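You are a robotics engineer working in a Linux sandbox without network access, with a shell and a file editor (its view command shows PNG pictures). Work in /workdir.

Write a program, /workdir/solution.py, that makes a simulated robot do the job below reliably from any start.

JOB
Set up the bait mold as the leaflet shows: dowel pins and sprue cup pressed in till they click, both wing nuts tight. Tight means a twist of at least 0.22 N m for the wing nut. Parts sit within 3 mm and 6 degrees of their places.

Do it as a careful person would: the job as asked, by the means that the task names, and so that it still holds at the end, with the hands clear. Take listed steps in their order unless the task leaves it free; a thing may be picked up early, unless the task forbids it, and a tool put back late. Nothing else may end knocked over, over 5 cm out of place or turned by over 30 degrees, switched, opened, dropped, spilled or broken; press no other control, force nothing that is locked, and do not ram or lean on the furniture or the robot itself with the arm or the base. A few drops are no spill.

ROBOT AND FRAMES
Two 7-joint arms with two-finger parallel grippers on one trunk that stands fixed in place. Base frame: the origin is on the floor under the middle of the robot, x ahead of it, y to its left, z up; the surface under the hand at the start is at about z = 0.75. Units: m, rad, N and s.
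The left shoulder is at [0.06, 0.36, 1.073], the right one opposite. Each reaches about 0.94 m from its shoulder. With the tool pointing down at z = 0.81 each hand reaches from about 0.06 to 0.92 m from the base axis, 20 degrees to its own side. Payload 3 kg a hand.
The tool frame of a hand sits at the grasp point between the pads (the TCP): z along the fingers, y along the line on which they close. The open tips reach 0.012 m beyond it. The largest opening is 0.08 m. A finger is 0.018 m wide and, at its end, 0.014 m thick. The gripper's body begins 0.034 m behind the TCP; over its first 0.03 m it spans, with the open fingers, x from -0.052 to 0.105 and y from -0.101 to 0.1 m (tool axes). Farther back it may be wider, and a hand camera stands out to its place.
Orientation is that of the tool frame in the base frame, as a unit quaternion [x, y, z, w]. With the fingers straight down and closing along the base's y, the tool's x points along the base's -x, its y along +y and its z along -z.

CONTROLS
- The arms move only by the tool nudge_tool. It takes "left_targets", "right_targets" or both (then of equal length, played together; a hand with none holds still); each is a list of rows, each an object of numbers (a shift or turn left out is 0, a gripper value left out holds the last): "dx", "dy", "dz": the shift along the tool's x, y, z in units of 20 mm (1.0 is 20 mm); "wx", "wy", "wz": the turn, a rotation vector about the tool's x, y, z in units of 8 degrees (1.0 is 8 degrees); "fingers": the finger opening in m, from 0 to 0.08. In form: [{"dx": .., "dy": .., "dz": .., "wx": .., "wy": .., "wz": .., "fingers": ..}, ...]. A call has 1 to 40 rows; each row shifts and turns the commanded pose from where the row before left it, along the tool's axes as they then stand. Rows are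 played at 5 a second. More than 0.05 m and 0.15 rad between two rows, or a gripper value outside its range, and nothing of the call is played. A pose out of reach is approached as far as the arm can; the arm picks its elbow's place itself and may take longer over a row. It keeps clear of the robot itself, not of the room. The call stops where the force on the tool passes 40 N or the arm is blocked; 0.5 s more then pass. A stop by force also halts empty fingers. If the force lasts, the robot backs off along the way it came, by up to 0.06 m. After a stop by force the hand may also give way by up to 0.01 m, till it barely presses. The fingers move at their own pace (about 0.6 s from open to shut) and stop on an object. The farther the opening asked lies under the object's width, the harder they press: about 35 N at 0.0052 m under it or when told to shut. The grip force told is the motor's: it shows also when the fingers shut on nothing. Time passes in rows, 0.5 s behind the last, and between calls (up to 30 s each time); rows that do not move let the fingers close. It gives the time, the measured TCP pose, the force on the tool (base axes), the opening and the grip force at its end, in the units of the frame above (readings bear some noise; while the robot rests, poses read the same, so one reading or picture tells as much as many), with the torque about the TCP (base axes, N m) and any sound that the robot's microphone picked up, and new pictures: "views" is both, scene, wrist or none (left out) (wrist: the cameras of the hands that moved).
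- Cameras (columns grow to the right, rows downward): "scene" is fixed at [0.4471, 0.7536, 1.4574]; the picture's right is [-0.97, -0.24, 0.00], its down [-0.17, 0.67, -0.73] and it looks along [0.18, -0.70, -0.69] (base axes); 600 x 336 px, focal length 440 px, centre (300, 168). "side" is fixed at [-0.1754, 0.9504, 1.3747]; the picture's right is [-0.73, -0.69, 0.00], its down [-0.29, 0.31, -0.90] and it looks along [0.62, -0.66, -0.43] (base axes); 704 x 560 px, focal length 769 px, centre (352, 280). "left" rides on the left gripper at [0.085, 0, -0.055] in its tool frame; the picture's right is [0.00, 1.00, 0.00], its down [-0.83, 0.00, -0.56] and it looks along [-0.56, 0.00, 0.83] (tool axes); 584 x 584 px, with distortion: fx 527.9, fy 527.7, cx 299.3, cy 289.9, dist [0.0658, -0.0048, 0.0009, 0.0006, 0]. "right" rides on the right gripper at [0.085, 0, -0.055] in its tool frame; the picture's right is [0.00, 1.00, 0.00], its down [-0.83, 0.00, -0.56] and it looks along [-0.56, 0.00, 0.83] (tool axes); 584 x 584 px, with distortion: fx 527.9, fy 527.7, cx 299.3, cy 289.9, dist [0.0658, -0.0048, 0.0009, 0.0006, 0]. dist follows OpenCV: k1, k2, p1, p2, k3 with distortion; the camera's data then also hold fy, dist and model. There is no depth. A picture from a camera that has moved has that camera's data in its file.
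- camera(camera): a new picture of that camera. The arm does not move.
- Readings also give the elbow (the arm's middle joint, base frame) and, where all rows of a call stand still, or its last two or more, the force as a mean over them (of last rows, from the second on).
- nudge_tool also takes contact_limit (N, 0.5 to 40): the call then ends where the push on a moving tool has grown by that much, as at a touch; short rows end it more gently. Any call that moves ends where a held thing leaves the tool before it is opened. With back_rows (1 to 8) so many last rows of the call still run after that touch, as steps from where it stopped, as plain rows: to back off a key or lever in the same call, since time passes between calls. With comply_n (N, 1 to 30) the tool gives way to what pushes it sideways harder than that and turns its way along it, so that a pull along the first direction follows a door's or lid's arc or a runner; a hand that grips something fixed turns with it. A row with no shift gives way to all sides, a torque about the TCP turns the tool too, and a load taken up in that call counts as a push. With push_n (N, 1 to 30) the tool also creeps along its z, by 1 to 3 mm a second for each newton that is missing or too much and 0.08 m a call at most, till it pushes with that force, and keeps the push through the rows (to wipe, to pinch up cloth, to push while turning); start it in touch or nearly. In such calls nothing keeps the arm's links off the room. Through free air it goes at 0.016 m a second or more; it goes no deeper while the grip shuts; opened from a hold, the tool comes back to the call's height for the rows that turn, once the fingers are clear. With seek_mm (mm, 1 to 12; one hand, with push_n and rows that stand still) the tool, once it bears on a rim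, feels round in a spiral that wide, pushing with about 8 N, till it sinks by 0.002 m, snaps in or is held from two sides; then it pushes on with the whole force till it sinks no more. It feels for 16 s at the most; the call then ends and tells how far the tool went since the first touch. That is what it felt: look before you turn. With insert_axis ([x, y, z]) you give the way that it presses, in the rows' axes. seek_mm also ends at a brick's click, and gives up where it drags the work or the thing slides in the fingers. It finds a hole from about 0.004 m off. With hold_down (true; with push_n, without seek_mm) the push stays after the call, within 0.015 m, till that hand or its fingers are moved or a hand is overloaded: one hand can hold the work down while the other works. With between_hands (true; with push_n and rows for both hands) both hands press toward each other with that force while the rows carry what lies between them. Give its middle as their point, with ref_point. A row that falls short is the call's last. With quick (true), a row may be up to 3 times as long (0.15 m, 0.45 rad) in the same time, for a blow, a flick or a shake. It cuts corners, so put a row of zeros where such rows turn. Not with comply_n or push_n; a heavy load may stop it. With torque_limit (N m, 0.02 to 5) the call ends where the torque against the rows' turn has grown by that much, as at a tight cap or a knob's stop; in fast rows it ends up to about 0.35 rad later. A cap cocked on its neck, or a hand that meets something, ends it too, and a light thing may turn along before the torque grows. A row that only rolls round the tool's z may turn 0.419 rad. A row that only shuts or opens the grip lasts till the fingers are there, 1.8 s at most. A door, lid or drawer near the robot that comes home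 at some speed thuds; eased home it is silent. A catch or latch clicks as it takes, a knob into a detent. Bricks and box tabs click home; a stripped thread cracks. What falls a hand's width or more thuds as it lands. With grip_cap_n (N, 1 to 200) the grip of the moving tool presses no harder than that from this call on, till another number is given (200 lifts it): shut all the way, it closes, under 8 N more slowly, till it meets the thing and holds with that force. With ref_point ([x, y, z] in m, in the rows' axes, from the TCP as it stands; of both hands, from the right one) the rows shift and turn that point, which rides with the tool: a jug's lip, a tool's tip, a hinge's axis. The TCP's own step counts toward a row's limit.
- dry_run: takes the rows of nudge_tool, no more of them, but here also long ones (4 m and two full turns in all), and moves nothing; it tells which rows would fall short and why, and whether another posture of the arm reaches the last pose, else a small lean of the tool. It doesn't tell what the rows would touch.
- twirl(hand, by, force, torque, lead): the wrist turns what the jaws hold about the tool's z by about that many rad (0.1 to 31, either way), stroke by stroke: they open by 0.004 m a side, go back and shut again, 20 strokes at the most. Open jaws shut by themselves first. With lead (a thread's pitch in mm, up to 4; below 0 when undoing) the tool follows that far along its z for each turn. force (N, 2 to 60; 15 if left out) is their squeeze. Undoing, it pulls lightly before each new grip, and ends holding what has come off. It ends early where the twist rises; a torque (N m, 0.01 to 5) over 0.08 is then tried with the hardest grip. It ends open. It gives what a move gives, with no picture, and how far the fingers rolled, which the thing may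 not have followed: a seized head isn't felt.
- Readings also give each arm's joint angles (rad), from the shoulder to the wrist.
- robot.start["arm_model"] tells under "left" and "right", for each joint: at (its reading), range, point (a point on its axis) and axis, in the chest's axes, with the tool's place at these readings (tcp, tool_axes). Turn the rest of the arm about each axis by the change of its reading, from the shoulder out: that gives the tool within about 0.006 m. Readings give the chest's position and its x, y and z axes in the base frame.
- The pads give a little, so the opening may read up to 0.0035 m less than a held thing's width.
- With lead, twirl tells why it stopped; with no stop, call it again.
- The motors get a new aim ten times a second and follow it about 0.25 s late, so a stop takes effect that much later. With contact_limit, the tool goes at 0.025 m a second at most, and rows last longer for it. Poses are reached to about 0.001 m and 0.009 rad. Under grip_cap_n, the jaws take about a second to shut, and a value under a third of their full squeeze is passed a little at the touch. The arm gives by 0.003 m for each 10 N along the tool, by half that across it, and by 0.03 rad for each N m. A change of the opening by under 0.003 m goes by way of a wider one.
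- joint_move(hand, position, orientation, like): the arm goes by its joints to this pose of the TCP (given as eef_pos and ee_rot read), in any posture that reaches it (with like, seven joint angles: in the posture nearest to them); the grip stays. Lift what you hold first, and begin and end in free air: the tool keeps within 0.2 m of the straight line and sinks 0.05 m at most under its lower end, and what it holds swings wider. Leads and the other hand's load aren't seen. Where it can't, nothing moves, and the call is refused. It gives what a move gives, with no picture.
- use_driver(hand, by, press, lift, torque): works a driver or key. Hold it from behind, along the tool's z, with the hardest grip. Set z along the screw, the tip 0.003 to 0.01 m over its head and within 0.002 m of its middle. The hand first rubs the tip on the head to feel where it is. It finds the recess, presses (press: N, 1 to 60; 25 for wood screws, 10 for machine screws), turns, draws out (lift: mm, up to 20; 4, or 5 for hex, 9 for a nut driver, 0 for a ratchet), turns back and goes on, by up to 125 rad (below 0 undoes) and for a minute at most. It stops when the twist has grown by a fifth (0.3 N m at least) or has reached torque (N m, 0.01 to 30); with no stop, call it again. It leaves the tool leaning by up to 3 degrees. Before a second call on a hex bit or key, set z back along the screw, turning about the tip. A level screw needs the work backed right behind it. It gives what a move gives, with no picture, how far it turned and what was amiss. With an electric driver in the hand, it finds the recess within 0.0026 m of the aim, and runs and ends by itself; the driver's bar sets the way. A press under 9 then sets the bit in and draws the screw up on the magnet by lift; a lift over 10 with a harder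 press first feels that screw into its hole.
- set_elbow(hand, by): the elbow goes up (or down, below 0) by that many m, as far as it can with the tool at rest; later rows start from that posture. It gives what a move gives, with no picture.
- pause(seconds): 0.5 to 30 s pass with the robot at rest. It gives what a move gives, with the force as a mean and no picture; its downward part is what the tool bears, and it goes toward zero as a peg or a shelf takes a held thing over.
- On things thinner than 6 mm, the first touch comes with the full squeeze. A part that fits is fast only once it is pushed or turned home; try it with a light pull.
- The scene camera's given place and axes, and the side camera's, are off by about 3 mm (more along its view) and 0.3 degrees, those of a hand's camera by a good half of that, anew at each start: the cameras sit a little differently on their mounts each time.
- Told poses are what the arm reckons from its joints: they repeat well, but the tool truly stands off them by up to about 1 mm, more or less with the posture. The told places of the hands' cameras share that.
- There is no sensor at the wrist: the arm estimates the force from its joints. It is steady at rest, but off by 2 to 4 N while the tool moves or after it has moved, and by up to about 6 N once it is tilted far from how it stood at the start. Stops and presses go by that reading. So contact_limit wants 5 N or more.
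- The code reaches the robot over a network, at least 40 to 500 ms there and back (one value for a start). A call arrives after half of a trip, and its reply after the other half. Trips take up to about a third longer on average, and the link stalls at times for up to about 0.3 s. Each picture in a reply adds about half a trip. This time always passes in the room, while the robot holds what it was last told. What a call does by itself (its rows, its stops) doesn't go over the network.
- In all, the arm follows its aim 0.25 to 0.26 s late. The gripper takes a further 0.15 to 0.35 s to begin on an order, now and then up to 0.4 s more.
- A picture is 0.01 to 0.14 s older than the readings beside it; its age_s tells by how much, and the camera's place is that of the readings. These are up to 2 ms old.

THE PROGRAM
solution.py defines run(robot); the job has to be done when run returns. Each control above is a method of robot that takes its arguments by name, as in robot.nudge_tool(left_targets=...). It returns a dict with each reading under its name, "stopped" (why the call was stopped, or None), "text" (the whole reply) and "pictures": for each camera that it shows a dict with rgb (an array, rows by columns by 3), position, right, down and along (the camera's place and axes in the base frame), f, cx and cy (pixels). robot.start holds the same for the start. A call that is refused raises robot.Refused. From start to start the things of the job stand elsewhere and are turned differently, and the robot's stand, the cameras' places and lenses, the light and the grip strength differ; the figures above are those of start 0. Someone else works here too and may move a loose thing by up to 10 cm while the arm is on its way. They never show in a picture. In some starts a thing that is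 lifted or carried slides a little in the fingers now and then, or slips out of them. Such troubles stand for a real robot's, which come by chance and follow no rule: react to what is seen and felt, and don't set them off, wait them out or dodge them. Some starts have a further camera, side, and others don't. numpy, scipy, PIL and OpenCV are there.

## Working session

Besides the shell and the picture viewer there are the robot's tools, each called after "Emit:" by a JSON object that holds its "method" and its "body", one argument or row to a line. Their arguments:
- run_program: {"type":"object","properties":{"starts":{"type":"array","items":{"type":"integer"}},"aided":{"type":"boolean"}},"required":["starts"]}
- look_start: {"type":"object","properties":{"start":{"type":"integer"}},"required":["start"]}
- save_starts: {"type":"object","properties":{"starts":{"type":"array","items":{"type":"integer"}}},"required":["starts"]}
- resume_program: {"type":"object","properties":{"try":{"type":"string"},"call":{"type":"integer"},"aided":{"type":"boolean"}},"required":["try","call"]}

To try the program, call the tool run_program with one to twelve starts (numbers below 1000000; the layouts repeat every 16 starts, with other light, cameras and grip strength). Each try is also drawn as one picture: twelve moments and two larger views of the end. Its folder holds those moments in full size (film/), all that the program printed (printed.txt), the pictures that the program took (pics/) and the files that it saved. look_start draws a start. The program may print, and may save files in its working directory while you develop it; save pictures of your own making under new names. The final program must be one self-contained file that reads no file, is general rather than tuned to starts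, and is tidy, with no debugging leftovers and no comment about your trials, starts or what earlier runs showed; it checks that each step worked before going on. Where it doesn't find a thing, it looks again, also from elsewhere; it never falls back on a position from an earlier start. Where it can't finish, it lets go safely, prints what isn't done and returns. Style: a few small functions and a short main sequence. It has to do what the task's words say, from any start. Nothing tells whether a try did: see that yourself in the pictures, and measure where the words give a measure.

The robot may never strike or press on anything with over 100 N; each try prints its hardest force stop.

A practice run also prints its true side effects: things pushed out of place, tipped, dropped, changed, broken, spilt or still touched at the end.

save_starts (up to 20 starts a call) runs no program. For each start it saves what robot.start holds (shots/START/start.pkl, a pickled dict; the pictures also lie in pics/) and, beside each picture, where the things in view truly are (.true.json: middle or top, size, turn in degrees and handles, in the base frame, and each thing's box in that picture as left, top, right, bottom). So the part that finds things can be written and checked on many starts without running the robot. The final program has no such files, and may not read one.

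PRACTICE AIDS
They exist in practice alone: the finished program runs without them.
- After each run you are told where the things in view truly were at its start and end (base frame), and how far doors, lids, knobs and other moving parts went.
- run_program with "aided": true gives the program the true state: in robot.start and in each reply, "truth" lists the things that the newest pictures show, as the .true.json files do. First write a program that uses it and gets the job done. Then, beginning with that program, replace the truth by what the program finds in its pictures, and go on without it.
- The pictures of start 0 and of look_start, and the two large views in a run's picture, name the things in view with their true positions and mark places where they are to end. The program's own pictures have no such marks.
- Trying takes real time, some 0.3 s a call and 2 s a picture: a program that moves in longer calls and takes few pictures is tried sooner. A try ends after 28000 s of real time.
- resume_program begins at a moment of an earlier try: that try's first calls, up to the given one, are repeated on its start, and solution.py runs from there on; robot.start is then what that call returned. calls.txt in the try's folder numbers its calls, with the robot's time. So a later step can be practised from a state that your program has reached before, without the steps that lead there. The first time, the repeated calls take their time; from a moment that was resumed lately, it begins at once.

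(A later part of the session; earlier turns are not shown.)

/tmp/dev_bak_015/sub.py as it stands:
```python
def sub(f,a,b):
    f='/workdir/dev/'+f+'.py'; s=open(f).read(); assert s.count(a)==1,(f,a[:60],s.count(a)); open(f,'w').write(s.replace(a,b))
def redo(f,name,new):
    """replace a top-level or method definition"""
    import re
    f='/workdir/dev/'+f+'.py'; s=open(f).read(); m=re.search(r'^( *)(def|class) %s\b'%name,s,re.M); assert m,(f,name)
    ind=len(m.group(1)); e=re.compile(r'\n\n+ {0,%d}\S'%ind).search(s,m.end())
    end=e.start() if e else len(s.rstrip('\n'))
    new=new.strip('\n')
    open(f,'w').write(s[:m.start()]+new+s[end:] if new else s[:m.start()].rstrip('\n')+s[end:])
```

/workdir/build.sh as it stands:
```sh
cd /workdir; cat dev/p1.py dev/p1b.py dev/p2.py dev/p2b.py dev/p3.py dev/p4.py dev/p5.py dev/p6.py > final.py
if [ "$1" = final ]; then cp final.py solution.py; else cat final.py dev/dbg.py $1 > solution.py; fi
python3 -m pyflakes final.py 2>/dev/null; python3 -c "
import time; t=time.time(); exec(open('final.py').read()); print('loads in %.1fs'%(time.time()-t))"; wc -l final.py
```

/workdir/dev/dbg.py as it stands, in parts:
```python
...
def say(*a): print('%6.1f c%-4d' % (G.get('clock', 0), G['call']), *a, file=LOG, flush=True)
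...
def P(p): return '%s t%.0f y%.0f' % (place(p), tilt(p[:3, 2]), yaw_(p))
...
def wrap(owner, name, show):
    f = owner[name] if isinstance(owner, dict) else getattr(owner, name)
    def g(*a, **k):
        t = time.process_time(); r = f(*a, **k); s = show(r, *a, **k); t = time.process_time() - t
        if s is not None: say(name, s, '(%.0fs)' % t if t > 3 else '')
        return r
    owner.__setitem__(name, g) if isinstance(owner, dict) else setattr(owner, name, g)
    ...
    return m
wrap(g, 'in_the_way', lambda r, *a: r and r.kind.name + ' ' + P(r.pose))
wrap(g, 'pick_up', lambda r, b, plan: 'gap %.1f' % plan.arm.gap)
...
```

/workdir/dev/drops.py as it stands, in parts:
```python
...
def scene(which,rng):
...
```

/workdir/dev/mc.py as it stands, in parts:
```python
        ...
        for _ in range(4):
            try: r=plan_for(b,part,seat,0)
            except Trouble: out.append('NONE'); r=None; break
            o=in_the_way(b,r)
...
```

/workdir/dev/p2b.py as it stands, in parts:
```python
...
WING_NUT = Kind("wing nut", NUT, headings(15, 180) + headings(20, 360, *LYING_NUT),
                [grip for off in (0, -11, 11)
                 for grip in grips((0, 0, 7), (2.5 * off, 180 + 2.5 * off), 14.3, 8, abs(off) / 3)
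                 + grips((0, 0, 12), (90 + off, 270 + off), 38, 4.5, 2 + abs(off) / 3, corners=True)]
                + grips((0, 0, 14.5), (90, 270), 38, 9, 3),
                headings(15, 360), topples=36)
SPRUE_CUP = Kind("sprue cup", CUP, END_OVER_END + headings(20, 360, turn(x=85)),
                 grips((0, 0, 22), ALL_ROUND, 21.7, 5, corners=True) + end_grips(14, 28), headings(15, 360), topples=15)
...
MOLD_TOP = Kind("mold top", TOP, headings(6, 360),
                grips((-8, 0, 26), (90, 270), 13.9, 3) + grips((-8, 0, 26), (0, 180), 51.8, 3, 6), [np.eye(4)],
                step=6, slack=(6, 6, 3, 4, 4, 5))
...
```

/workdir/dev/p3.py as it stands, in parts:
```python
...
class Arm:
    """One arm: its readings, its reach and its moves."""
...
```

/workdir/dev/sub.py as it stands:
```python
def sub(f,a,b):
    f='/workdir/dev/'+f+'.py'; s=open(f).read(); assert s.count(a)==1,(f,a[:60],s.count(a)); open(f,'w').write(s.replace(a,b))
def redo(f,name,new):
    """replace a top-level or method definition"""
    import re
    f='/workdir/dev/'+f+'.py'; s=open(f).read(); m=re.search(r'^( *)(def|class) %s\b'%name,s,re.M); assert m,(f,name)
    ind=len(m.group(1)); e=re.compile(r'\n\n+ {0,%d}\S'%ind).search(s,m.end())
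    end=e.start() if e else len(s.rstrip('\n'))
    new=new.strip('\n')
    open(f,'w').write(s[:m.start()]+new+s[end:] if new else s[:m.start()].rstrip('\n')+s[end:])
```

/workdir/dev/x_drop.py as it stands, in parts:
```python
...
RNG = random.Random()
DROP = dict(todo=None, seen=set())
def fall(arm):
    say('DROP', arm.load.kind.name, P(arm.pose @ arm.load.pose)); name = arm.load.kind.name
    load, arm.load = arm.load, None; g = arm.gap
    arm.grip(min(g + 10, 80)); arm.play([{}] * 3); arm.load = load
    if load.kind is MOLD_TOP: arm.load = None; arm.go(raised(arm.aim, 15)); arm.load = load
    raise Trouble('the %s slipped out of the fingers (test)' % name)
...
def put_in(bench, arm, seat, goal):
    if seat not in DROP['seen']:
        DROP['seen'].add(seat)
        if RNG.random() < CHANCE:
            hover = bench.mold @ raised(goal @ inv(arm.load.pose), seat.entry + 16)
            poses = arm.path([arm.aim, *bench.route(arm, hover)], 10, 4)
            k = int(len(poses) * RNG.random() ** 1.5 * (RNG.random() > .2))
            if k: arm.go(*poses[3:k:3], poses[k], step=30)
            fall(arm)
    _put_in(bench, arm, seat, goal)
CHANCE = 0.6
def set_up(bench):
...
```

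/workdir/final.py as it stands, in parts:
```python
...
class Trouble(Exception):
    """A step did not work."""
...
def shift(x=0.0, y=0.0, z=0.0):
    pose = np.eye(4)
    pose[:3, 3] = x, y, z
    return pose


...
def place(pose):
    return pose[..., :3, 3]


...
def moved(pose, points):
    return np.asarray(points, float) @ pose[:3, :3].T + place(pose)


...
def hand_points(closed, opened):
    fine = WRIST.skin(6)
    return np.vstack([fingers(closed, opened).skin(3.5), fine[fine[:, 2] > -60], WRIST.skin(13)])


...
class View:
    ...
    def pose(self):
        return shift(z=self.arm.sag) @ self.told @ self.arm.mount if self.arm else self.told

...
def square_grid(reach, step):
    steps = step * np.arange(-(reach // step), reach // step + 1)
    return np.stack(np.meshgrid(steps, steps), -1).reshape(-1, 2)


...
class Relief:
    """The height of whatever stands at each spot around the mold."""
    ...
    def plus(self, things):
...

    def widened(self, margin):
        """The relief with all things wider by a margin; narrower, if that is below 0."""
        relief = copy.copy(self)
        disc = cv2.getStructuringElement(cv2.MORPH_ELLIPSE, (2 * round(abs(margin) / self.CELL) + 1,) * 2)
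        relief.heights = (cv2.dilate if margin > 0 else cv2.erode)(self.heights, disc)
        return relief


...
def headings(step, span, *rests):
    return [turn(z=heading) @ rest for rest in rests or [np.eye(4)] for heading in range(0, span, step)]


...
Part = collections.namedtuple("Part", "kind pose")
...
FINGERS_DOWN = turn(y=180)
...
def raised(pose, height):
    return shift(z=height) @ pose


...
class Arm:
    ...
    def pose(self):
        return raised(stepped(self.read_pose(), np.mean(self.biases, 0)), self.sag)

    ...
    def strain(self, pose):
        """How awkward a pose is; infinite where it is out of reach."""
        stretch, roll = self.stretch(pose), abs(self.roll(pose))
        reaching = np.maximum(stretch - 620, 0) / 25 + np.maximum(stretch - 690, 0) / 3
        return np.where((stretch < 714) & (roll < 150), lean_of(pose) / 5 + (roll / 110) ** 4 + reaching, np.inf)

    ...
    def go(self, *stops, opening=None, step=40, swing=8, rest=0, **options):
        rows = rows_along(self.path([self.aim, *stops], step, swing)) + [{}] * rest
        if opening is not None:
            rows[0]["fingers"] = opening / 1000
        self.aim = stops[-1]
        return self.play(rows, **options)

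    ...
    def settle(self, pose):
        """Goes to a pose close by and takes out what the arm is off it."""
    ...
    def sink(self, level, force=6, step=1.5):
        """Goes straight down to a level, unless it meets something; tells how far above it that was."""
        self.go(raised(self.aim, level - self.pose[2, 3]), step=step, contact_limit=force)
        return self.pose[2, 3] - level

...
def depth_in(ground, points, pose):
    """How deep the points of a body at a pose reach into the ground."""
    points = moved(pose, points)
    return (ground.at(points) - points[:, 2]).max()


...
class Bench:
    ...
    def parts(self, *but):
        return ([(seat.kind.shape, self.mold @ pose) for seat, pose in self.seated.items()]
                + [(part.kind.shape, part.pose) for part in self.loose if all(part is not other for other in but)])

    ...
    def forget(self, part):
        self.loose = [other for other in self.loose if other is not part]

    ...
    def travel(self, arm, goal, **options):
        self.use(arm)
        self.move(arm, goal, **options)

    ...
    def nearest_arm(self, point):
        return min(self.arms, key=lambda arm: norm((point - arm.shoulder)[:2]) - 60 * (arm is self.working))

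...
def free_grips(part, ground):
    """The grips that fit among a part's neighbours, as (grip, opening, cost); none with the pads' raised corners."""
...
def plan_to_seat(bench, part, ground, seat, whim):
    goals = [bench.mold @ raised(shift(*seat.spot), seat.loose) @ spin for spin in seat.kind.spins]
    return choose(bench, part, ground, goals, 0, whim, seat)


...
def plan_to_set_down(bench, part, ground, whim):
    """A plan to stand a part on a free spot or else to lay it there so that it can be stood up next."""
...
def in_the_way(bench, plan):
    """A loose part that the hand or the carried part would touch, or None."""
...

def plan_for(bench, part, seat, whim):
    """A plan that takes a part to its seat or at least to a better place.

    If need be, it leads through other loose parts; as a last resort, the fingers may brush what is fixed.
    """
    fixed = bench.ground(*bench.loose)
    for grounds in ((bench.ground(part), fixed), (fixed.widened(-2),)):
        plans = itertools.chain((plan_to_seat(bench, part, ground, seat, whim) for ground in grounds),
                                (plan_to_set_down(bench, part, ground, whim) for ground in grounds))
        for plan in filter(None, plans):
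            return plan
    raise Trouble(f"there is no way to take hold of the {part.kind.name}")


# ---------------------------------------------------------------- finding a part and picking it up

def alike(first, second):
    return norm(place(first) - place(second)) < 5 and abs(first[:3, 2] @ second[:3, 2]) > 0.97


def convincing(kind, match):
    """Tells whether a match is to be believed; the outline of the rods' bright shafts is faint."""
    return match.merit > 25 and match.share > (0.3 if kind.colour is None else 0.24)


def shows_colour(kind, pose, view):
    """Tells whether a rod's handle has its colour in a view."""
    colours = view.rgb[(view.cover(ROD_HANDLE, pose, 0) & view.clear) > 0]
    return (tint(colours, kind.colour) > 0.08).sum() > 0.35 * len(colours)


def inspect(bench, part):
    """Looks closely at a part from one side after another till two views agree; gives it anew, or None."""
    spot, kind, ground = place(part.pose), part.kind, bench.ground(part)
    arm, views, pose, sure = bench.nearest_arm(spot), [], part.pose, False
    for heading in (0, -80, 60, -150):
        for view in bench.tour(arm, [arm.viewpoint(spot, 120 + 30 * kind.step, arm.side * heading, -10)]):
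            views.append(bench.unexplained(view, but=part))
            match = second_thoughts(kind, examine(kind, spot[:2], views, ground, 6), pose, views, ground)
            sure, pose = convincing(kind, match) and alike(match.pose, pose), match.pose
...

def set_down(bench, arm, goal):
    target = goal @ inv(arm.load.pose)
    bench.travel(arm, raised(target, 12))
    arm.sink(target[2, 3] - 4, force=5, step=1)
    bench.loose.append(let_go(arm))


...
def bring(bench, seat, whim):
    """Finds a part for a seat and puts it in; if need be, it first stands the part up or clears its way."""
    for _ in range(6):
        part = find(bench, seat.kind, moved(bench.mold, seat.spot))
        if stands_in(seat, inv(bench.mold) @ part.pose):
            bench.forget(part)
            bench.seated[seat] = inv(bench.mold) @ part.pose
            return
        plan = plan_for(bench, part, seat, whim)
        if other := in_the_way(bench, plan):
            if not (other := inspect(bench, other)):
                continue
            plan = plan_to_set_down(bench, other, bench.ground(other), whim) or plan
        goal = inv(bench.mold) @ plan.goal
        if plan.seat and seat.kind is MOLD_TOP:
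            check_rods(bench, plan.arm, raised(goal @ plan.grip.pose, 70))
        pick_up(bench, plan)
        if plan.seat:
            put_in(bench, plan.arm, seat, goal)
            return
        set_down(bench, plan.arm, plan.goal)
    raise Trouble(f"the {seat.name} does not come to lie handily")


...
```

```bash
cd /workdir; python3 - <<'EOF'
exec(open('dev/sub.py').read())
redo('p2','widened','''
    def widened(self, margin):
        relief = copy.copy(self)
        disc = cv2.getStructuringElement(cv2.MORPH_ELLIPSE, (2 * round(margin / self.CELL) + 1,) * 2)
        relief.heights = cv2.dilate(self.heights, disc)
        return relief
''')
redo('p5','plan_for','''
def plan_for(bench, part, seat, whim):
    """A plan that takes a part to its seat or at least to a better place, if need be through other loose parts."""
    grounds = bench.ground(part), bench.ground(*bench.loose)
    plans = itertools.chain((plan_to_seat(bench, part, ground, seat, whim) for ground in grounds),
                            (plan_to_set_down(bench, part, ground, whim) for ground in grounds))
    return next(filter(None, plans), None)


def snag(ground, points, pose, way):
    """How deep the points of a body reach into the ground while it is shifted from a pose."""
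    return max(depth_in(ground, points, shift(*share * way) @ pose) for share in np.linspace(0.1, 1, 10))


def room_after(part, ground, way):
    """How well a part could be gripped after a shift, less what it would climb over or fall from."""
    skin, goal = part.kind.skin, shift(*way) @ part.pose
    rise = depth_in(ground, skin, goal)
    count = len(list(free_grips(Part(part.kind, raised(goal, rise)), ground))) * (goal[0, 3] > ground.front + 40)
    return np.log1p(count) - max(snag(ground, skin, part.pose, way), 1) - abs(rise) / 30 - norm(way) / 50


def plan_to_drag(bench, arm, part, whim):
    """A pose with the shut fingertips on top of a part, and the shift that draws it to where it has more room."""
    ground, hand = bench.ground(part), hand_points(0, 0)
    alone = Relief(bench.board, -100).plus([(part.kind.shape, part.pose)])
    middle = moved(part.pose, part.kind.skin).mean(0)
    tools = [shift(*middle + [*off, 0]) @ tool for off in square_grid(18, 3) for tool in headings(30, 360, FINGERS_DOWN)]
    tools = [raised(tool, depth_in(alone, hand, tool)) for tool in tools if arm.strain(tool) < 10]
    tools.sort(key=lambda tool: norm((place(tool) - middle)[:2]) / 3 - tool[2, 3] + arm.strain(tool))
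    near = ground.widened(2)
    tools = [tool for tool in tools if depth_in(near, hand, tool) < -1.5]
    ways = [length * turned[:3, 0] for turned in headings(30, 360) for length in (25, 50)]
    for way in sorted(ways, key=lambda way: -room_after(part, ground, way) - 0.2 * whim * np.random.rand()):
        for tool in tools[:150]:
            if snag(near, hand, tool, way) < -1.5:
                return tool, way
    raise Trouble(f"there is no way to get at the {part.kind.name}")
''')
sub('p6','''def set_down(bench, arm, goal):''','''def drag(bench, part, whim):
    """Presses lightly on a part that leaves the fingers no room, and draws it into the open."""
    arm = bench.nearest_arm(place(part.pose))
    tool, way = plan_to_drag(bench, arm, part, whim)
    bench.travel(arm, raised(tool, 30), opening=0)
    arm.settle(raised(tool, 12))
    if abs(arm.sink(tool[2, 3] - 5, step=1) - 5) < 4:
        arm.go(shift(*way) @ arm.aim, step=3, push_n=6)
        arm.aim = raised(arm.pose, -2.5)
    arm.go(raised(arm.aim, 45), step=15)
    bench.forget(part)
    bench.lost = place(arm.pose)


def set_down(bench, arm, goal):''')
sub('p6','''        if other := in_the_way(bench, plan):
            if not (other := inspect(bench, other)):
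                continue
            plan = plan_to_set_down(bench, other, bench.ground(other), whim) or plan
''','''        if other := plan and in_the_way(bench, plan):
            if not (other := inspect(bench, other)):
                continue
            plan = plan_to_set_down(bench, other, bench.ground(other), whim)
            part = other if any(free_grips(part, bench.ground(part))) else part
        if not plan:
            drag(bench, part, whim)
            continue
''')
s=open('dev/dbg.py').read()
s=s.replace("wrap(g, 'in_the_way'","wrap(g, 'plan_to_drag', lambda r, b, arm, part, w: '%s %s tool %s way %s' % (part.kind.name, P(part.pose), P(r[0]), r[1]))\nwrap(g, 'in_the_way'")
open('dev/dbg.py','w').write(s)
for f in ('plan','mc'):
    s=open(f'dev/{f}.py').read()
    s=s.replace("try: r=plan_for(b,part,seat,0)\n            except Trouble: out","r=plan_for(b,part,seat,0)\n            if r is None: out"); open(f'dev/{f}.py','w').write(s)
EOF
bash build.sh; awk 'length>120' final.py
cat > dev/dragtest.py <<'EOF'
exec(open('/workdir/dev/drops.py').read().split("if __name__=='__main__' and sys.argv[0].endswith('drops")[0])
for a in sys.argv[1:]:
    which,i=a.split(':'); b,seat,part=scene(which,np.random.default_rng(int(i))); t=time.time(); g=b.ground(part)
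    try:
        tool,way=plan_to_drag(b,b.nearest_arm(place(part.pose)),part,0); goal=shift(*way)@part.pose; rise=depth_in(g,part.kind.skin,goal)
        body=moved(part.pose,part.kind.skin)
        print(a,moved(inv(b.mold),place(part.pose)),'tool off',(place(tool)-body.mean(0))[:2],'under top %.1f'%(body[:,2].max()-tool[2,3]+12),'way',way,'snag %.1f rise %.0f'%(snag(g,part.kind.skin,part.pose,way),rise),'grips',len(list(free_grips(Part(part.kind,raised(goal,rise)),g))),'%.0fs'%(time.time()-t),flush=True)
    except Trouble as e: print(a,moved(inv(b.mold),place(part.pose)),e)
EOF
export OMP_NUM_THREADS=1 OPENBLAS_NUM_THREADS=1; timeout 500 python3 dev/dragtest.py rod:6 rod:20 rod:34 pin:33 pin:52 nut:5 nut:9 nut:16 nut:17 > /tmp/a 2>&1 & timeout 500 python3 dev/dragtest.py nut:18 nut:20 nut:24 nut:31 nut:44 nut:46 nut:47 nut:48 nut:51 nut:53 > /tmp/b 2>&1; wait; cat /tmp/a /tmp/b
```

```text
loads in 1.4s
1603 final.py
    tools = [shift(*middle + [*off, 0]) @ tool for off in square_grid(18, 3) for tool in headings(30, 360, FINGERS_DOWN)]
rod:6 [-35.7 103.  -10.3] tool off [0. 0.] under top 0.2 way [-21.7  12.5   0. ] snag 1.5 rise 2 grips 178 6s
rod:20 [-28.7 252.2  -8.9] tool off [0. 0.] under top 1.6 way [ 0. 25.  0.] snag -0.0 rise -3 grips 251 5s
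rod:34 [-30.6 114.5 -11.1] tool off [0. 0.] under top 1.0 way [-25.   0.   0.] snag 0.0 rise 0 grips 80 5s
pin:33 [  11.3 -106.8  -13.7] tool off [0. 0.] under top -0.0 way [ 21.7 -12.5   0. ] snag 0.0 rise -0 grips 116 14s
pin:52 [-48.4 -38.7 -21.5] tool off [0. 0.] under top -0.0 way [-43.3  25.    0. ] snag 0.0 rise 0 grips 146 13s
nut:5 [  17.  -103.    21.9] tool off [0. 0.] under top 0.1 way [ 21.7 -12.5   0. ] snag -0.0 rise -1 grips 38 6s
nut:9 [ 14.4 -84.7  24.9] tool off [0. 0.] under top 0.3 way [25.  0.  0.] snag -0.0 rise -0 grips 93 5s
nut:16 [-63. -62. -18.] tool off [0. 0.] under top 0.8 way [-25.  -43.3   0. ] snag 0.0 rise 0 grips 102 6s
nut:17 [-76.3 -67.5 -15.4] tool off [0. 0.] under top 0.4 way [-21.7 -12.5   0. ] snag -0.0 rise -0 grips 56 5s
nut:18 [ -14.4 -181.5  -18. ] tool off [0. 0.] under top 0.1 way [ 21.7 -12.5   0. ] snag 0.0 rise 0 grips 24 6s
nut:20 [-69.9 -83.3 -18. ] tool off [0. 0.] under top 0.4 way [-25.  -43.3   0. ] snag 0.0 rise 0 grips 111 6s
nut:24 [  -6.8 -134.2  -16.5] tool off [0. 0.] under top 0.4 way [ 12.5 -21.7   0. ] snag -0.3 rise -1 grips 21 5s
nut:31 [-60.1 -64.2 -16.9] tool off [0. 0.] under top 0.4 way [-43.3 -25.    0. ] snag -1.1 rise -1 grips 96 5s
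nut:44 [-26.7  25.6  22.3] tool off [0. 0.] under top 0.2 way [-25.   0.   0.] snag 0.0 rise -7 grips 171 5s
nut:46 [ -56.2 -116.7  -15.4] tool off [0. 0.] under top 0.3 way [-43.3 -25.    0. ] snag -0.0 rise -0 grips 59 5s
nut:47 [ -22.  -151.4  -15.4] tool off [0. 0.] under top 0.4 way [-12.5 -21.7   0. ] snag -0.0 rise -0 grips 29 6s
nut:48 [ 62.3 -91.  -16.1] tool off [0. 0.] under top 0.4 way [50.  0.  0.] snag 0.0 rise -2 grips 23 6s
nut:51 [   7.8 -143.9  -18. ] tool off [0. 0.] under top 0.4 way [ -0. -25.   0.] snag 0.0 rise 0 grips 20 6s
nut:53 [  14.1 -215.1  -15.4] tool off [0. 0.] under top 0.5 way [-12.5 -21.7   0. ] snag -0.0 rise -0 grips 44 5s
```

```bash
cd /workdir; python3 - <<'EOF'
exec(open('dev/sub.py').read())
sub('p5','''    tools = [shift(*middle + [*off, 0]) @ tool for off in square_grid(18, 3) for tool in headings(30, 360, FINGERS_DOWN)]
''','''    tools = [shift(*middle) @ shift(*off) @ turned
             for off in square_grid(18, 3) for turned in headings(30, 360, FINGERS_DOWN)]
''')
s=open('dev/x_drop.py').read()
s=s.replace("if RNG.random() < CHANCE:","if RNG.random() < (1 if seat.kind in (WING_NUT, SPRUE_CUP) else CHANCE):")
s=s.replace("            fall(arm)\n","            DROP['drag'] = seat.kind is not MOLD_TOP and RNG.random() < .4\n            fall(arm)\n")
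s+='''_plan_for = plan_for
def plan_for(bench, part, seat, whim):
    if DROP.pop('drag', False): say('FORCED DRAG'); return None
    return _plan_for(bench, part, seat, whim)
'''
s=s.replace("CHANCE = 0.6","CHANCE = 0.5")
open('dev/x_drop.py','w').write(s)
EOF
bash build.sh dev/x_drop.py
```

```text
loads in 1.4s
1604 final.py
```

Emit:
{"method": "run_program", "body": {
  "starts": [110,114,25,11,109,4,5,8],
  "aided": true
}}

```text
start 110: the program ran to its end; ended at 1635 s after 629 calls; force stops 1, the hardest at 40 N; side effects: none; picture: runs/029_start110/film.png
truly, at the start (base frame, m): thick core rod middle [0.588, 0.134, 0.777], turned -90.0 degrees; thin core rod middle [0.588, 0.178, 0.776], turned -90.0 degrees; thin core rod middle [0.588, 0.046, 0.776], turned -90.0 degrees; thick core rod middle [0.588, 0.09, 0.777], turned -90.0 degrees; mold top middle [0.728, -0.1, 0.786], turned -90.0 degrees; dowel pin middle [0.45, -0.212, 0.762], turned -47.0 degrees; dowel pin middle [0.708, -0.243, 0.772], turned -98.0 degrees; wing nut middle [0.5, -0.209, 0.771], turned -89.0 degrees; wing nut middle [0.657, -0.434, 0.761], turned -9.0 degrees; sprue cup middle [0.446, -0.071, 0.764], turned -178.0 degrees; bait mold middle [0.591, -0.1, 0.786], turned -90.0 degrees; mold work board middle [0.633, -0.1, 0.762], turned -90.0 degrees
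truly, at the end (base frame, m): thick core rod middle [0.567, -0.15, 0.786], turned -90.0 degrees; thin core rod middle [0.567, -0.082, 0.786], turned 90.0 degrees; thin core rod middle [0.567, -0.116, 0.786], turned -90.0 degrees; thick core rod middle [0.568, -0.048, 0.786], turned -90.0 degrees; mold top middle [0.588, -0.099, 0.804], turned -90.0 degrees; dowel pin middle [0.611, -0.019, 0.785], turned -59.0 degrees; dowel pin middle [0.61, -0.179, 0.785], turned -56.0 degrees; wing nut middle [0.579, -0.179, 0.811], turned -130.0 degrees; wing nut middle [0.58, -0.019, 0.811], turned -26.0 degrees; sprue cup middle [0.612, -0.099, 0.804], turned 99.0 degrees
left thin core rod: the thin core rod slipped out of the fingers (test)
right thick core rod: the thick core rod slipped out of the fingers (test)
left thick core rod: the thick core rod slipped out of the fingers (test)
mold top: the mold top slipped out of the fingers (test)
right wing nut: the wing nut slipped out of the fingers (test)
right wing nut: the right wing nut is not on its stud
left wing nut: the wing nut slipped out of the fingers (test)
sprue cup: the sprue cup slipped out of the fingers (test)
The mold is set up.
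clock 1634.7 calls 629 pics 138 MB 394

start 114: the program ran to its end; ended at 2864 s after 977 calls; force stops 2, the hardest at 40 N; side effects: none; picture: runs/029_start114/film.png
truly, at the start (base frame, m): thick core rod middle [0.638, 0.284, 0.777], turned -90.0 degrees; thin core rod middle [0.638, 0.328, 0.776], turned -90.0 degrees; thin core rod middle [0.638, 0.196, 0.776], turned -90.0 degrees; thick core rod middle [0.638, 0.24, 0.777], turned -90.0 degrees; mold top middle [0.778, 0.05, 0.786], turned -90.0 degrees; dowel pin middle [0.822, -0.168, 0.772], turned -101.0 degrees; dowel pin middle [0.759, -0.243, 0.772], turned 115.0 degrees; wing nut middle [0.547, 0.109, 0.771], turned 35.0 degrees; wing nut middle [0.678, -0.27, 0.761], turned 27.0 degrees; sprue cup middle [0.566, 0.064, 0.774], turned 106.0 degrees; bait mold middle [0.641, 0.05, 0.786], turned -90.0 degrees; mold work board middle [0.683, 0.05, 0.762], turned -90.0 degrees
truly, at the end (base frame, m): thick core rod middle [0.624, 0.001, 0.786], turned -91.0 degrees; thin core rod middle [0.624, 0.035, 0.786], turned 180.0 degrees; thin core rod middle [0.624, 0.069, 0.786], turned 89.0 degrees; thick core rod middle [0.568, 0.019, 0.771], turned 101.0 degrees; mold top middle [0.644, 0.052, 0.804], turned -90.0 degrees; dowel pin middle [0.666, -0.029, 0.785], turned -121.0 degrees; dowel pin middle [0.667, 0.131, 0.786], turned 109.0 degrees; wing nut middle [0.635, -0.029, 0.811], turned 31.0 degrees; wing nut middle [0.636, 0.131, 0.811], turned -37.0 degrees; sprue cup middle [0.668, 0.052, 0.804], turned 146.0 degrees
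right dowel pin: the dowel pin slipped out of the fingers (test)
left dowel pin: the dowel pin slipped out of the fingers (test)
right thin core rod: the thin core rod slipped out of the fingers (test)
right thin core rod: the right thin core rod does not go in
right thin core rod: the right thin core rod does not go in
left thin core rod: the thin core rod slipped out of the fingers (test)
left thin core rod: the right hand does not get to its place
left thin core rod: the right thin core rod does not lie in its groove
right thick core rod: the thick core rod slipped out of the fingers (test)
right thick core rod: the right thick core rod does not go in
left thick core rod: no thick core rod is to be found
left thick core rod: no thick core rod is to be found
SKIP left thick core rod
mold top: the mold top slipped out of the fingers (test)
right wing nut: the wing nut slipped out of the fingers (test)
left wing nut: the wing nut slipped out of the fingers (test)
sprue cup: the sprue cup slipped out of the fingers (test)
The mold is set up.
clock 2863.9 calls 977 pics 230 MB 340

start 25: the program ran to its end; ended at 1618 s after 593 calls; force stops 0; side effects: none; picture: runs/029_start25/film.png
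truly, at the start (base frame, m): thick core rod middle [0.588, 0.234, 0.777], turned -90.0 degrees; thin core rod middle [0.588, 0.278, 0.776], turned -90.0 degrees; thin core rod middle [0.588, 0.146, 0.776], turned -90.0 degrees; thick core rod middle [0.588, 0.19, 0.777], turned -90.0 degrees; mold top middle [0.728, 0.0, 0.786], turned -90.0 degrees; dowel pin middle [0.457, 0.015, 0.762], turned -63.0 degrees; dowel pin middle [0.589, -0.325, 0.762], turned 112.0 degrees; wing nut middle [0.581, -0.16, 0.771], turned 61.0 degrees; wing nut middle [0.685, -0.3, 0.771], turned -113.0 degrees; sprue cup middle [0.661, -0.146, 0.774], turned 144.0 degrees; bait mold middle [0.591, 0.0, 0.786], turned -90.0 degrees; mold work board middle [0.633, 0.0, 0.762], turned -90.0 degrees
truly, at the end (base frame, m): thick core rod middle [0.576, 0.114, 0.776], turned 86.0 degrees; thin core rod middle [0.569, 0.017, 0.786], turned -90.0 degrees; thin core rod middle [0.569, -0.017, 0.786], turned -91.0 degrees; thick core rod middle [0.569, -0.051, 0.786], turned -90.0 degrees; mold top middle [0.588, 0.0, 0.804], turned -90.0 degrees; dowel pin middle [0.611, -0.08, 0.785], turned -93.0 degrees; dowel pin middle [0.611, 0.08, 0.785], turned 155.0 degrees; wing nut middle [0.58, -0.08, 0.811], turned 36.0 degrees; wing nut middle [0.58, 0.08, 0.811], turned -132.0 degrees; sprue cup middle [0.612, 0.0, 0.804], turned 51.0 degrees
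right thin core rod: the thin core rod slipped out of the fingers (test)
left thick core rod: the thick core rod slipped out of the fingers (test)
left thick core rod: no thick core rod is to be found
left thick core rod: no thick core rod is to be found
SKIP left thick core rod
mold top: the mold top slipped out of the fingers (test)
right wing nut: the wing nut slipped out of the fingers (test)
left wing nut: the wing nut slipped out of the fingers (test)
sprue cup: the sprue cup slipped out of the fingers (test)
The mold is set up.
clock 1618.1 calls 593 pics 155 MB 345

start 11: the program ran to its end; ended at 1701 s after 684 calls; force stops 0; side effects: none; picture: runs/029_start11/film.png
truly, at the start (base frame, m): thick core rod middle [0.688, 0.284, 0.777], turned -90.0 degrees; thin core rod middle [0.688, 0.328, 0.776], turned -90.0 degrees; thin core rod middle [0.688, 0.196, 0.776], turned -90.0 degrees; thick core rod middle [0.688, 0.24, 0.777], turned -90.0 degrees; mold top middle [0.838, 0.208, 0.782], turned 80.0 degrees; dowel pin middle [0.887, -0.039, 0.762], turned -137.0 degrees; dowel pin middle [0.565, -0.111, 0.762], turned 125.0 degrees; wing nut middle [0.711, -0.281, 0.761], turned 8.0 degrees; wing nut middle [0.594, 0.027, 0.771], turned 154.0 degrees; sprue cup middle [0.542, -0.057, 0.764], turned 57.0 degrees; bait mold middle [0.691, 0.05, 0.786], turned -90.0 degrees; mold work board middle [0.733, 0.05, 0.762], turned -90.0 degrees
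truly, at the end (base frame, m): thick core rod middle [0.668, 0.102, 0.786], turned -90.0 degrees; thin core rod middle [0.669, 0.067, 0.786], turned -90.0 degrees; thin core rod middle [0.668, 0.034, 0.786], turned -90.0 degrees; thick core rod middle [0.668, -0.001, 0.786], turned -90.0 degrees; mold top middle [0.688, 0.05, 0.804], turned -90.0 degrees; dowel pin middle [0.711, 0.13, 0.785], turned 75.0 degrees; dowel pin middle [0.711, -0.03, 0.785], turned 160.0 degrees; wing nut middle [0.68, -0.03, 0.811], turned -59.0 degrees; wing nut middle [0.68, 0.13, 0.811], turned 80.0 degrees; sprue cup middle [0.712, 0.05, 0.804], turned -171.0 degrees
right dowel pin: the dowel pin slipped out of the fingers (test)
left dowel pin: the dowel pin slipped out of the fingers (test)
right thick core rod: the thick core rod slipped out of the fingers (test)
mold top: the mold top slipped out of the fingers (test)
right wing nut: the wing nut slipped out of the fingers (test)
left wing nut: the wing nut slipped out of the fingers (test)
sprue cup: the sprue cup slipped out of the fingers (test)
The mold is set up.
clock 1700.9 calls 684 pics 141 MB 355

start 109: the program ran to its end; ended at 1435 s after 601 calls; force stops 0; side effects: none; picture: runs/029_start109/film.png
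truly, at the start (base frame, m): thick core rod middle [0.538, 0.284, 0.777], turned -90.0 degrees; thin core rod middle [0.538, 0.328, 0.776], turned -90.0 degrees; thin core rod middle [0.538, 0.196, 0.776], turned -90.0 degrees; thick core rod middle [0.538, 0.24, 0.777], turned -90.0 degrees; mold top middle [0.657, 0.11, 0.786], turned 77.0 degrees; dowel pin middle [0.5, -0.084, 0.772], turned 135.0 degrees; dowel pin middle [0.496, -0.247, 0.772], turned 88.0 degrees; wing nut middle [0.424, -0.181, 0.761], turned -71.0 degrees; wing nut middle [0.407, 0.02, 0.761], turned -90.0 degrees; sprue cup middle [0.444, 0.137, 0.774], turned -109.0 degrees; bait mold middle [0.541, 0.05, 0.786], turned -90.0 degrees; mold work board middle [0.583, 0.05, 0.762], turned -90.0 degrees; leaflet middle [0.87, 0.125, 0.883], turned -92.0 degrees
truly, at the end (base frame, m): thick core rod middle [0.518, 0.101, 0.786], turned -90.0 degrees; thin core rod middle [0.518, 0.067, 0.786], turned -91.0 degrees; thin core rod middle [0.518, 0.033, 0.786], turned -91.0 degrees; thick core rod middle [0.518, -0.001, 0.786], turned 90.0 degrees; mold top middle [0.538, 0.05, 0.804], turned -90.0 degrees; dowel pin middle [0.561, -0.03, 0.785], turned 135.0 degrees; dowel pin middle [0.561, 0.13, 0.785], turned 145.0 degrees; wing nut middle [0.53, 0.13, 0.811], turned -42.0 degrees; wing nut middle [0.53, -0.03, 0.811], turned 139.0 degrees; sprue cup middle [0.568, 0.059, 0.809], turned 151.0 degrees
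right dowel pin: the dowel pin slipped out of the fingers (test)
left thin core rod: the thin core rod slipped out of the fingers (test)
right thick core rod: the thick core rod slipped out of the fingers (test)
left thick core rod: the thick core rod slipped out of the fingers (test)
mold top: the mold top slipped out of the fingers (test)
right wing nut: the wing nut slipped out of the fingers (test)
left wing nut: the wing nut slipped out of the fingers (test)
sprue cup: the sprue cup slipped out of the fingers (test)
The mold is set up.
clock 1434.6 calls 601 pics 131 MB 335

start 4: the program ran to its end; ended at 2011 s after 698 calls; force stops 0; side effects: none; picture: runs/029_start4/film.png
truly, at the start (base frame, m): thick core rod middle [0.688, 0.134, 0.777], turned -90.0 degrees; thin core rod middle [0.688, 0.178, 0.776], turned -90.0 degrees; thin core rod middle [0.688, 0.046, 0.776], turned -90.0 degrees; thick core rod middle [0.688, 0.09, 0.777], turned -90.0 degrees; mold top middle [0.849, -0.053, 0.784], turned -91.0 degrees; dowel pin middle [0.716, -0.423, 0.762], turned -122.0 degrees; dowel pin middle [0.572, -0.065, 0.762], turned 156.0 degrees; wing nut middle [0.559, -0.379, 0.757], turned 93.0 degrees; wing nut middle [0.819, -0.269, 0.771], turned 137.0 degrees; sprue cup middle [0.788, -0.365, 0.774], turned 98.0 degrees; bait mold middle [0.691, -0.1, 0.786], turned -90.0 degrees; mold work board middle [0.733, -0.1, 0.762], turned -90.0 degrees
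truly, at the end (base frame, m): thick core rod middle [0.668, -0.048, 0.786], turned -90.0 degrees; thin core rod middle [0.669, -0.082, 0.786], turned -90.0 degrees; thin core rod middle [0.668, -0.116, 0.786], turned -91.0 degrees; thick core rod middle [0.668, -0.15, 0.786], turned -90.0 degrees; mold top middle [0.689, -0.099, 0.804], turned -90.0 degrees; dowel pin middle [0.712, -0.019, 0.785], turned -30.0 degrees; dowel pin middle [0.711, -0.179, 0.785], turned 112.0 degrees; wing nut middle [0.681, -0.019, 0.811], turned 65.0 degrees; wing nut middle [0.68, -0.179, 0.811], turned 105.0 degrees; sprue cup middle [0.713, -0.099, 0.804], turned 70.0 degrees
left dowel pin: the dowel pin slipped out of the fingers (test)
left thin core rod: the thin core rod slipped out of the fingers (test)
left thick core rod: the thick core rod slipped out of the fingers (test)
mold top: the mold top slipped out of the fingers (test)
right wing nut: the wing nut slipped out of the fingers (test)
left wing nut: the wing nut slipped out of the fingers (test)
sprue cup: the sprue cup slipped out of the fingers (test)
The mold is set up.
clock 2010.5 calls 698 pics 157 MB 366

start 5: the program ran to its end; ended at 1918 s after 756 calls; force stops 2, the hardest at 40 N; side effects: none; picture: runs/029_start5/film.png
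truly, at the start (base frame, m): thick core rod middle [0.538, 0.334, 0.777], turned -90.0 degrees; thin core rod middle [0.538, 0.378, 0.776], turned -90.0 degrees; thin core rod middle [0.538, 0.246, 0.776], turned -90.0 degrees; thick core rod middle [0.538, 0.29, 0.777], turned -90.0 degrees; mold top middle [0.687, 0.123, 0.786], turned -84.0 degrees; dowel pin middle [0.609, 0.242, 0.772], turned -118.0 degrees; dowel pin middle [0.424, 0.092, 0.762], turned -24.0 degrees; wing nut middle [0.457, -0.004, 0.771], turned 123.0 degrees; wing nut middle [0.54, -0.236, 0.757], turned -179.0 degrees; sprue cup middle [0.587, -0.131, 0.774], turned 143.0 degrees; bait mold middle [0.541, 0.1, 0.786], turned -90.0 degrees; mold work board middle [0.583, 0.1, 0.762], turned -90.0 degrees; leaflet middle [0.892, 0.218, 0.883], turned -101.0 degrees
truly, at the end (base frame, m): thick core rod middle [0.517, 0.151, 0.786], turned -91.0 degrees; thin core rod middle [0.518, 0.117, 0.786], turned -90.0 degrees; thin core rod middle [0.518, 0.083, 0.786], turned -91.0 degrees; thick core rod middle [0.518, 0.049, 0.786], turned -90.0 degrees; mold top middle [0.538, 0.1, 0.804], turned -90.0 degrees; dowel pin middle [0.561, 0.18, 0.785], turned -132.0 degrees; dowel pin middle [0.561, 0.02, 0.785], turned -77.0 degrees; wing nut middle [0.53, 0.02, 0.811], turned -119.0 degrees; wing nut middle [0.53, 0.18, 0.811], turned 83.0 degrees; sprue cup middle [0.562, 0.1, 0.804], turned 6.0 degrees
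right dowel pin: the dowel pin slipped out of the fingers (test)
right thin core rod: the thin core rod slipped out of the fingers (test)
left thin core rod: the thin core rod slipped out of the fingers (test)
right thick core rod: the thick core rod slipped out of the fingers (test)
right wing nut: the wing nut slipped out of the fingers (test)
right wing nut: the right arm was stopped on its way
left wing nut: the fingers did not close on the wing nut
left wing nut: the wing nut slipped out of the fingers (test)
sprue cup: the sprue cup slipped out of the fingers (test)
The mold is set up.
clock 1917.6 calls 756 pics 164 MB 407

start 8: the program ran to its end; ended at 1153 s after 366 calls; force stops 0; side effects: none; picture: runs/029_start8/film.png
truly, at the start (base frame, m): thick core rod middle [0.638, 0.334, 0.777], turned -90.0 degrees; thin core rod middle [0.638, 0.378, 0.776], turned -90.0 degrees; thin core rod middle [0.638, 0.246, 0.776], turned -90.0 degrees; thick core rod middle [0.638, 0.29, 0.777], turned -90.0 degrees; mold top middle [0.743, -0.182, 0.778], turned 11.0 degrees; dowel pin middle [0.842, 0.125, 0.755], turned 94.0 degrees; dowel pin middle [0.738, -0.109, 0.772], turned -34.0 degrees; wing nut middle [0.5, 0.075, 0.761], turned 81.0 degrees; wing nut middle [0.85, -0.056, 0.756], turned -111.0 degrees; sprue cup middle [0.723, -0.003, 0.774], turned -29.0 degrees; bait mold middle [0.641, 0.1, 0.786], turned -90.0 degrees; mold work board middle [0.683, 0.1, 0.762], turned -90.0 degrees
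truly, at the end (base frame, m): thick core rod middle [0.618, 0.151, 0.786], turned -90.0 degrees; thin core rod middle [0.618, 0.117, 0.786], turned -89.0 degrees; thin core rod middle [0.618, 0.083, 0.786], turned -91.0 degrees; thick core rod middle [0.618, 0.05, 0.786], turned -90.0 degrees; mold top middle [0.653, 0.1, 0.822], turned -88.0 degrees; dowel pin middle [0.661, 0.18, 0.785], turned -43.0 degrees; dowel pin middle [0.661, 0.02, 0.785], turned -15.0 degrees; wing nut middle [0.5, 0.075, 0.761], turned 81.0 degrees; wing nut middle [0.85, -0.056, 0.756], turned -111.0 degrees; sprue cup middle [0.723, -0.003, 0.774], turned -29.0 degrees
left dowel pin: the dowel pin slipped out of the fingers
left thick core rod: the thick core rod slipped out of the fingers (test)
mold top: the mold top slipped out of the fingers (test)
mold top: no mold top is to be found
mold top: the mold top slipped out of the fingers
SKIP mold top
Not done: right wing nut, left wing nut, sprue cup
clock 1153.2 calls 366 pics 119 MB 375
```

```bash
cd /workdir; ls; ls runs | tail -30; cat build.sh; wc -l dev/p*.py
```

```text
build.sh
dev
final.py
last.sh
mont.py
pics
runs
shots
solution.py
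start0
tab.py
v
024_start104
024_start105
024_start106
024_start107
025_start108
025_start109
025_start110
025_start111
025_start112
025_start113
025_start114
025_start115
026_start109
026_start11
026_start110
026_start112
026_start114
026_start19
026_start25
026_start6
027_start110
028_start110
029_start109
029_start11
029_start110
029_start114
029_start25
029_start4
029_start5
029_start8
cd /workdir; cat dev/p1.py dev/p1b.py dev/p2.py dev/p2b.py dev/p3.py dev/p4.py dev/p5.py dev/p6.py > final.py
if [ "$1" = final ]; then cp final.py solution.py; else cat final.py dev/dbg.py $1 > solution.py; fi
python3 -m pyflakes final.py 2>/dev/null; python3 -c "
import time; t=time.time(); exec(open('final.py').read()); print('loads in %.1fs'%(time.time()-t))"; wc -l final.py
  134 dev/p1.py
   79 dev/p1b.py
  242 dev/p2.py
  187 dev/p2b.py
  204 dev/p3.py
  189 dev/p4.py
  154 dev/p5.py
  415 dev/p6.py
   39 dev/plan.py
 1643 total
```

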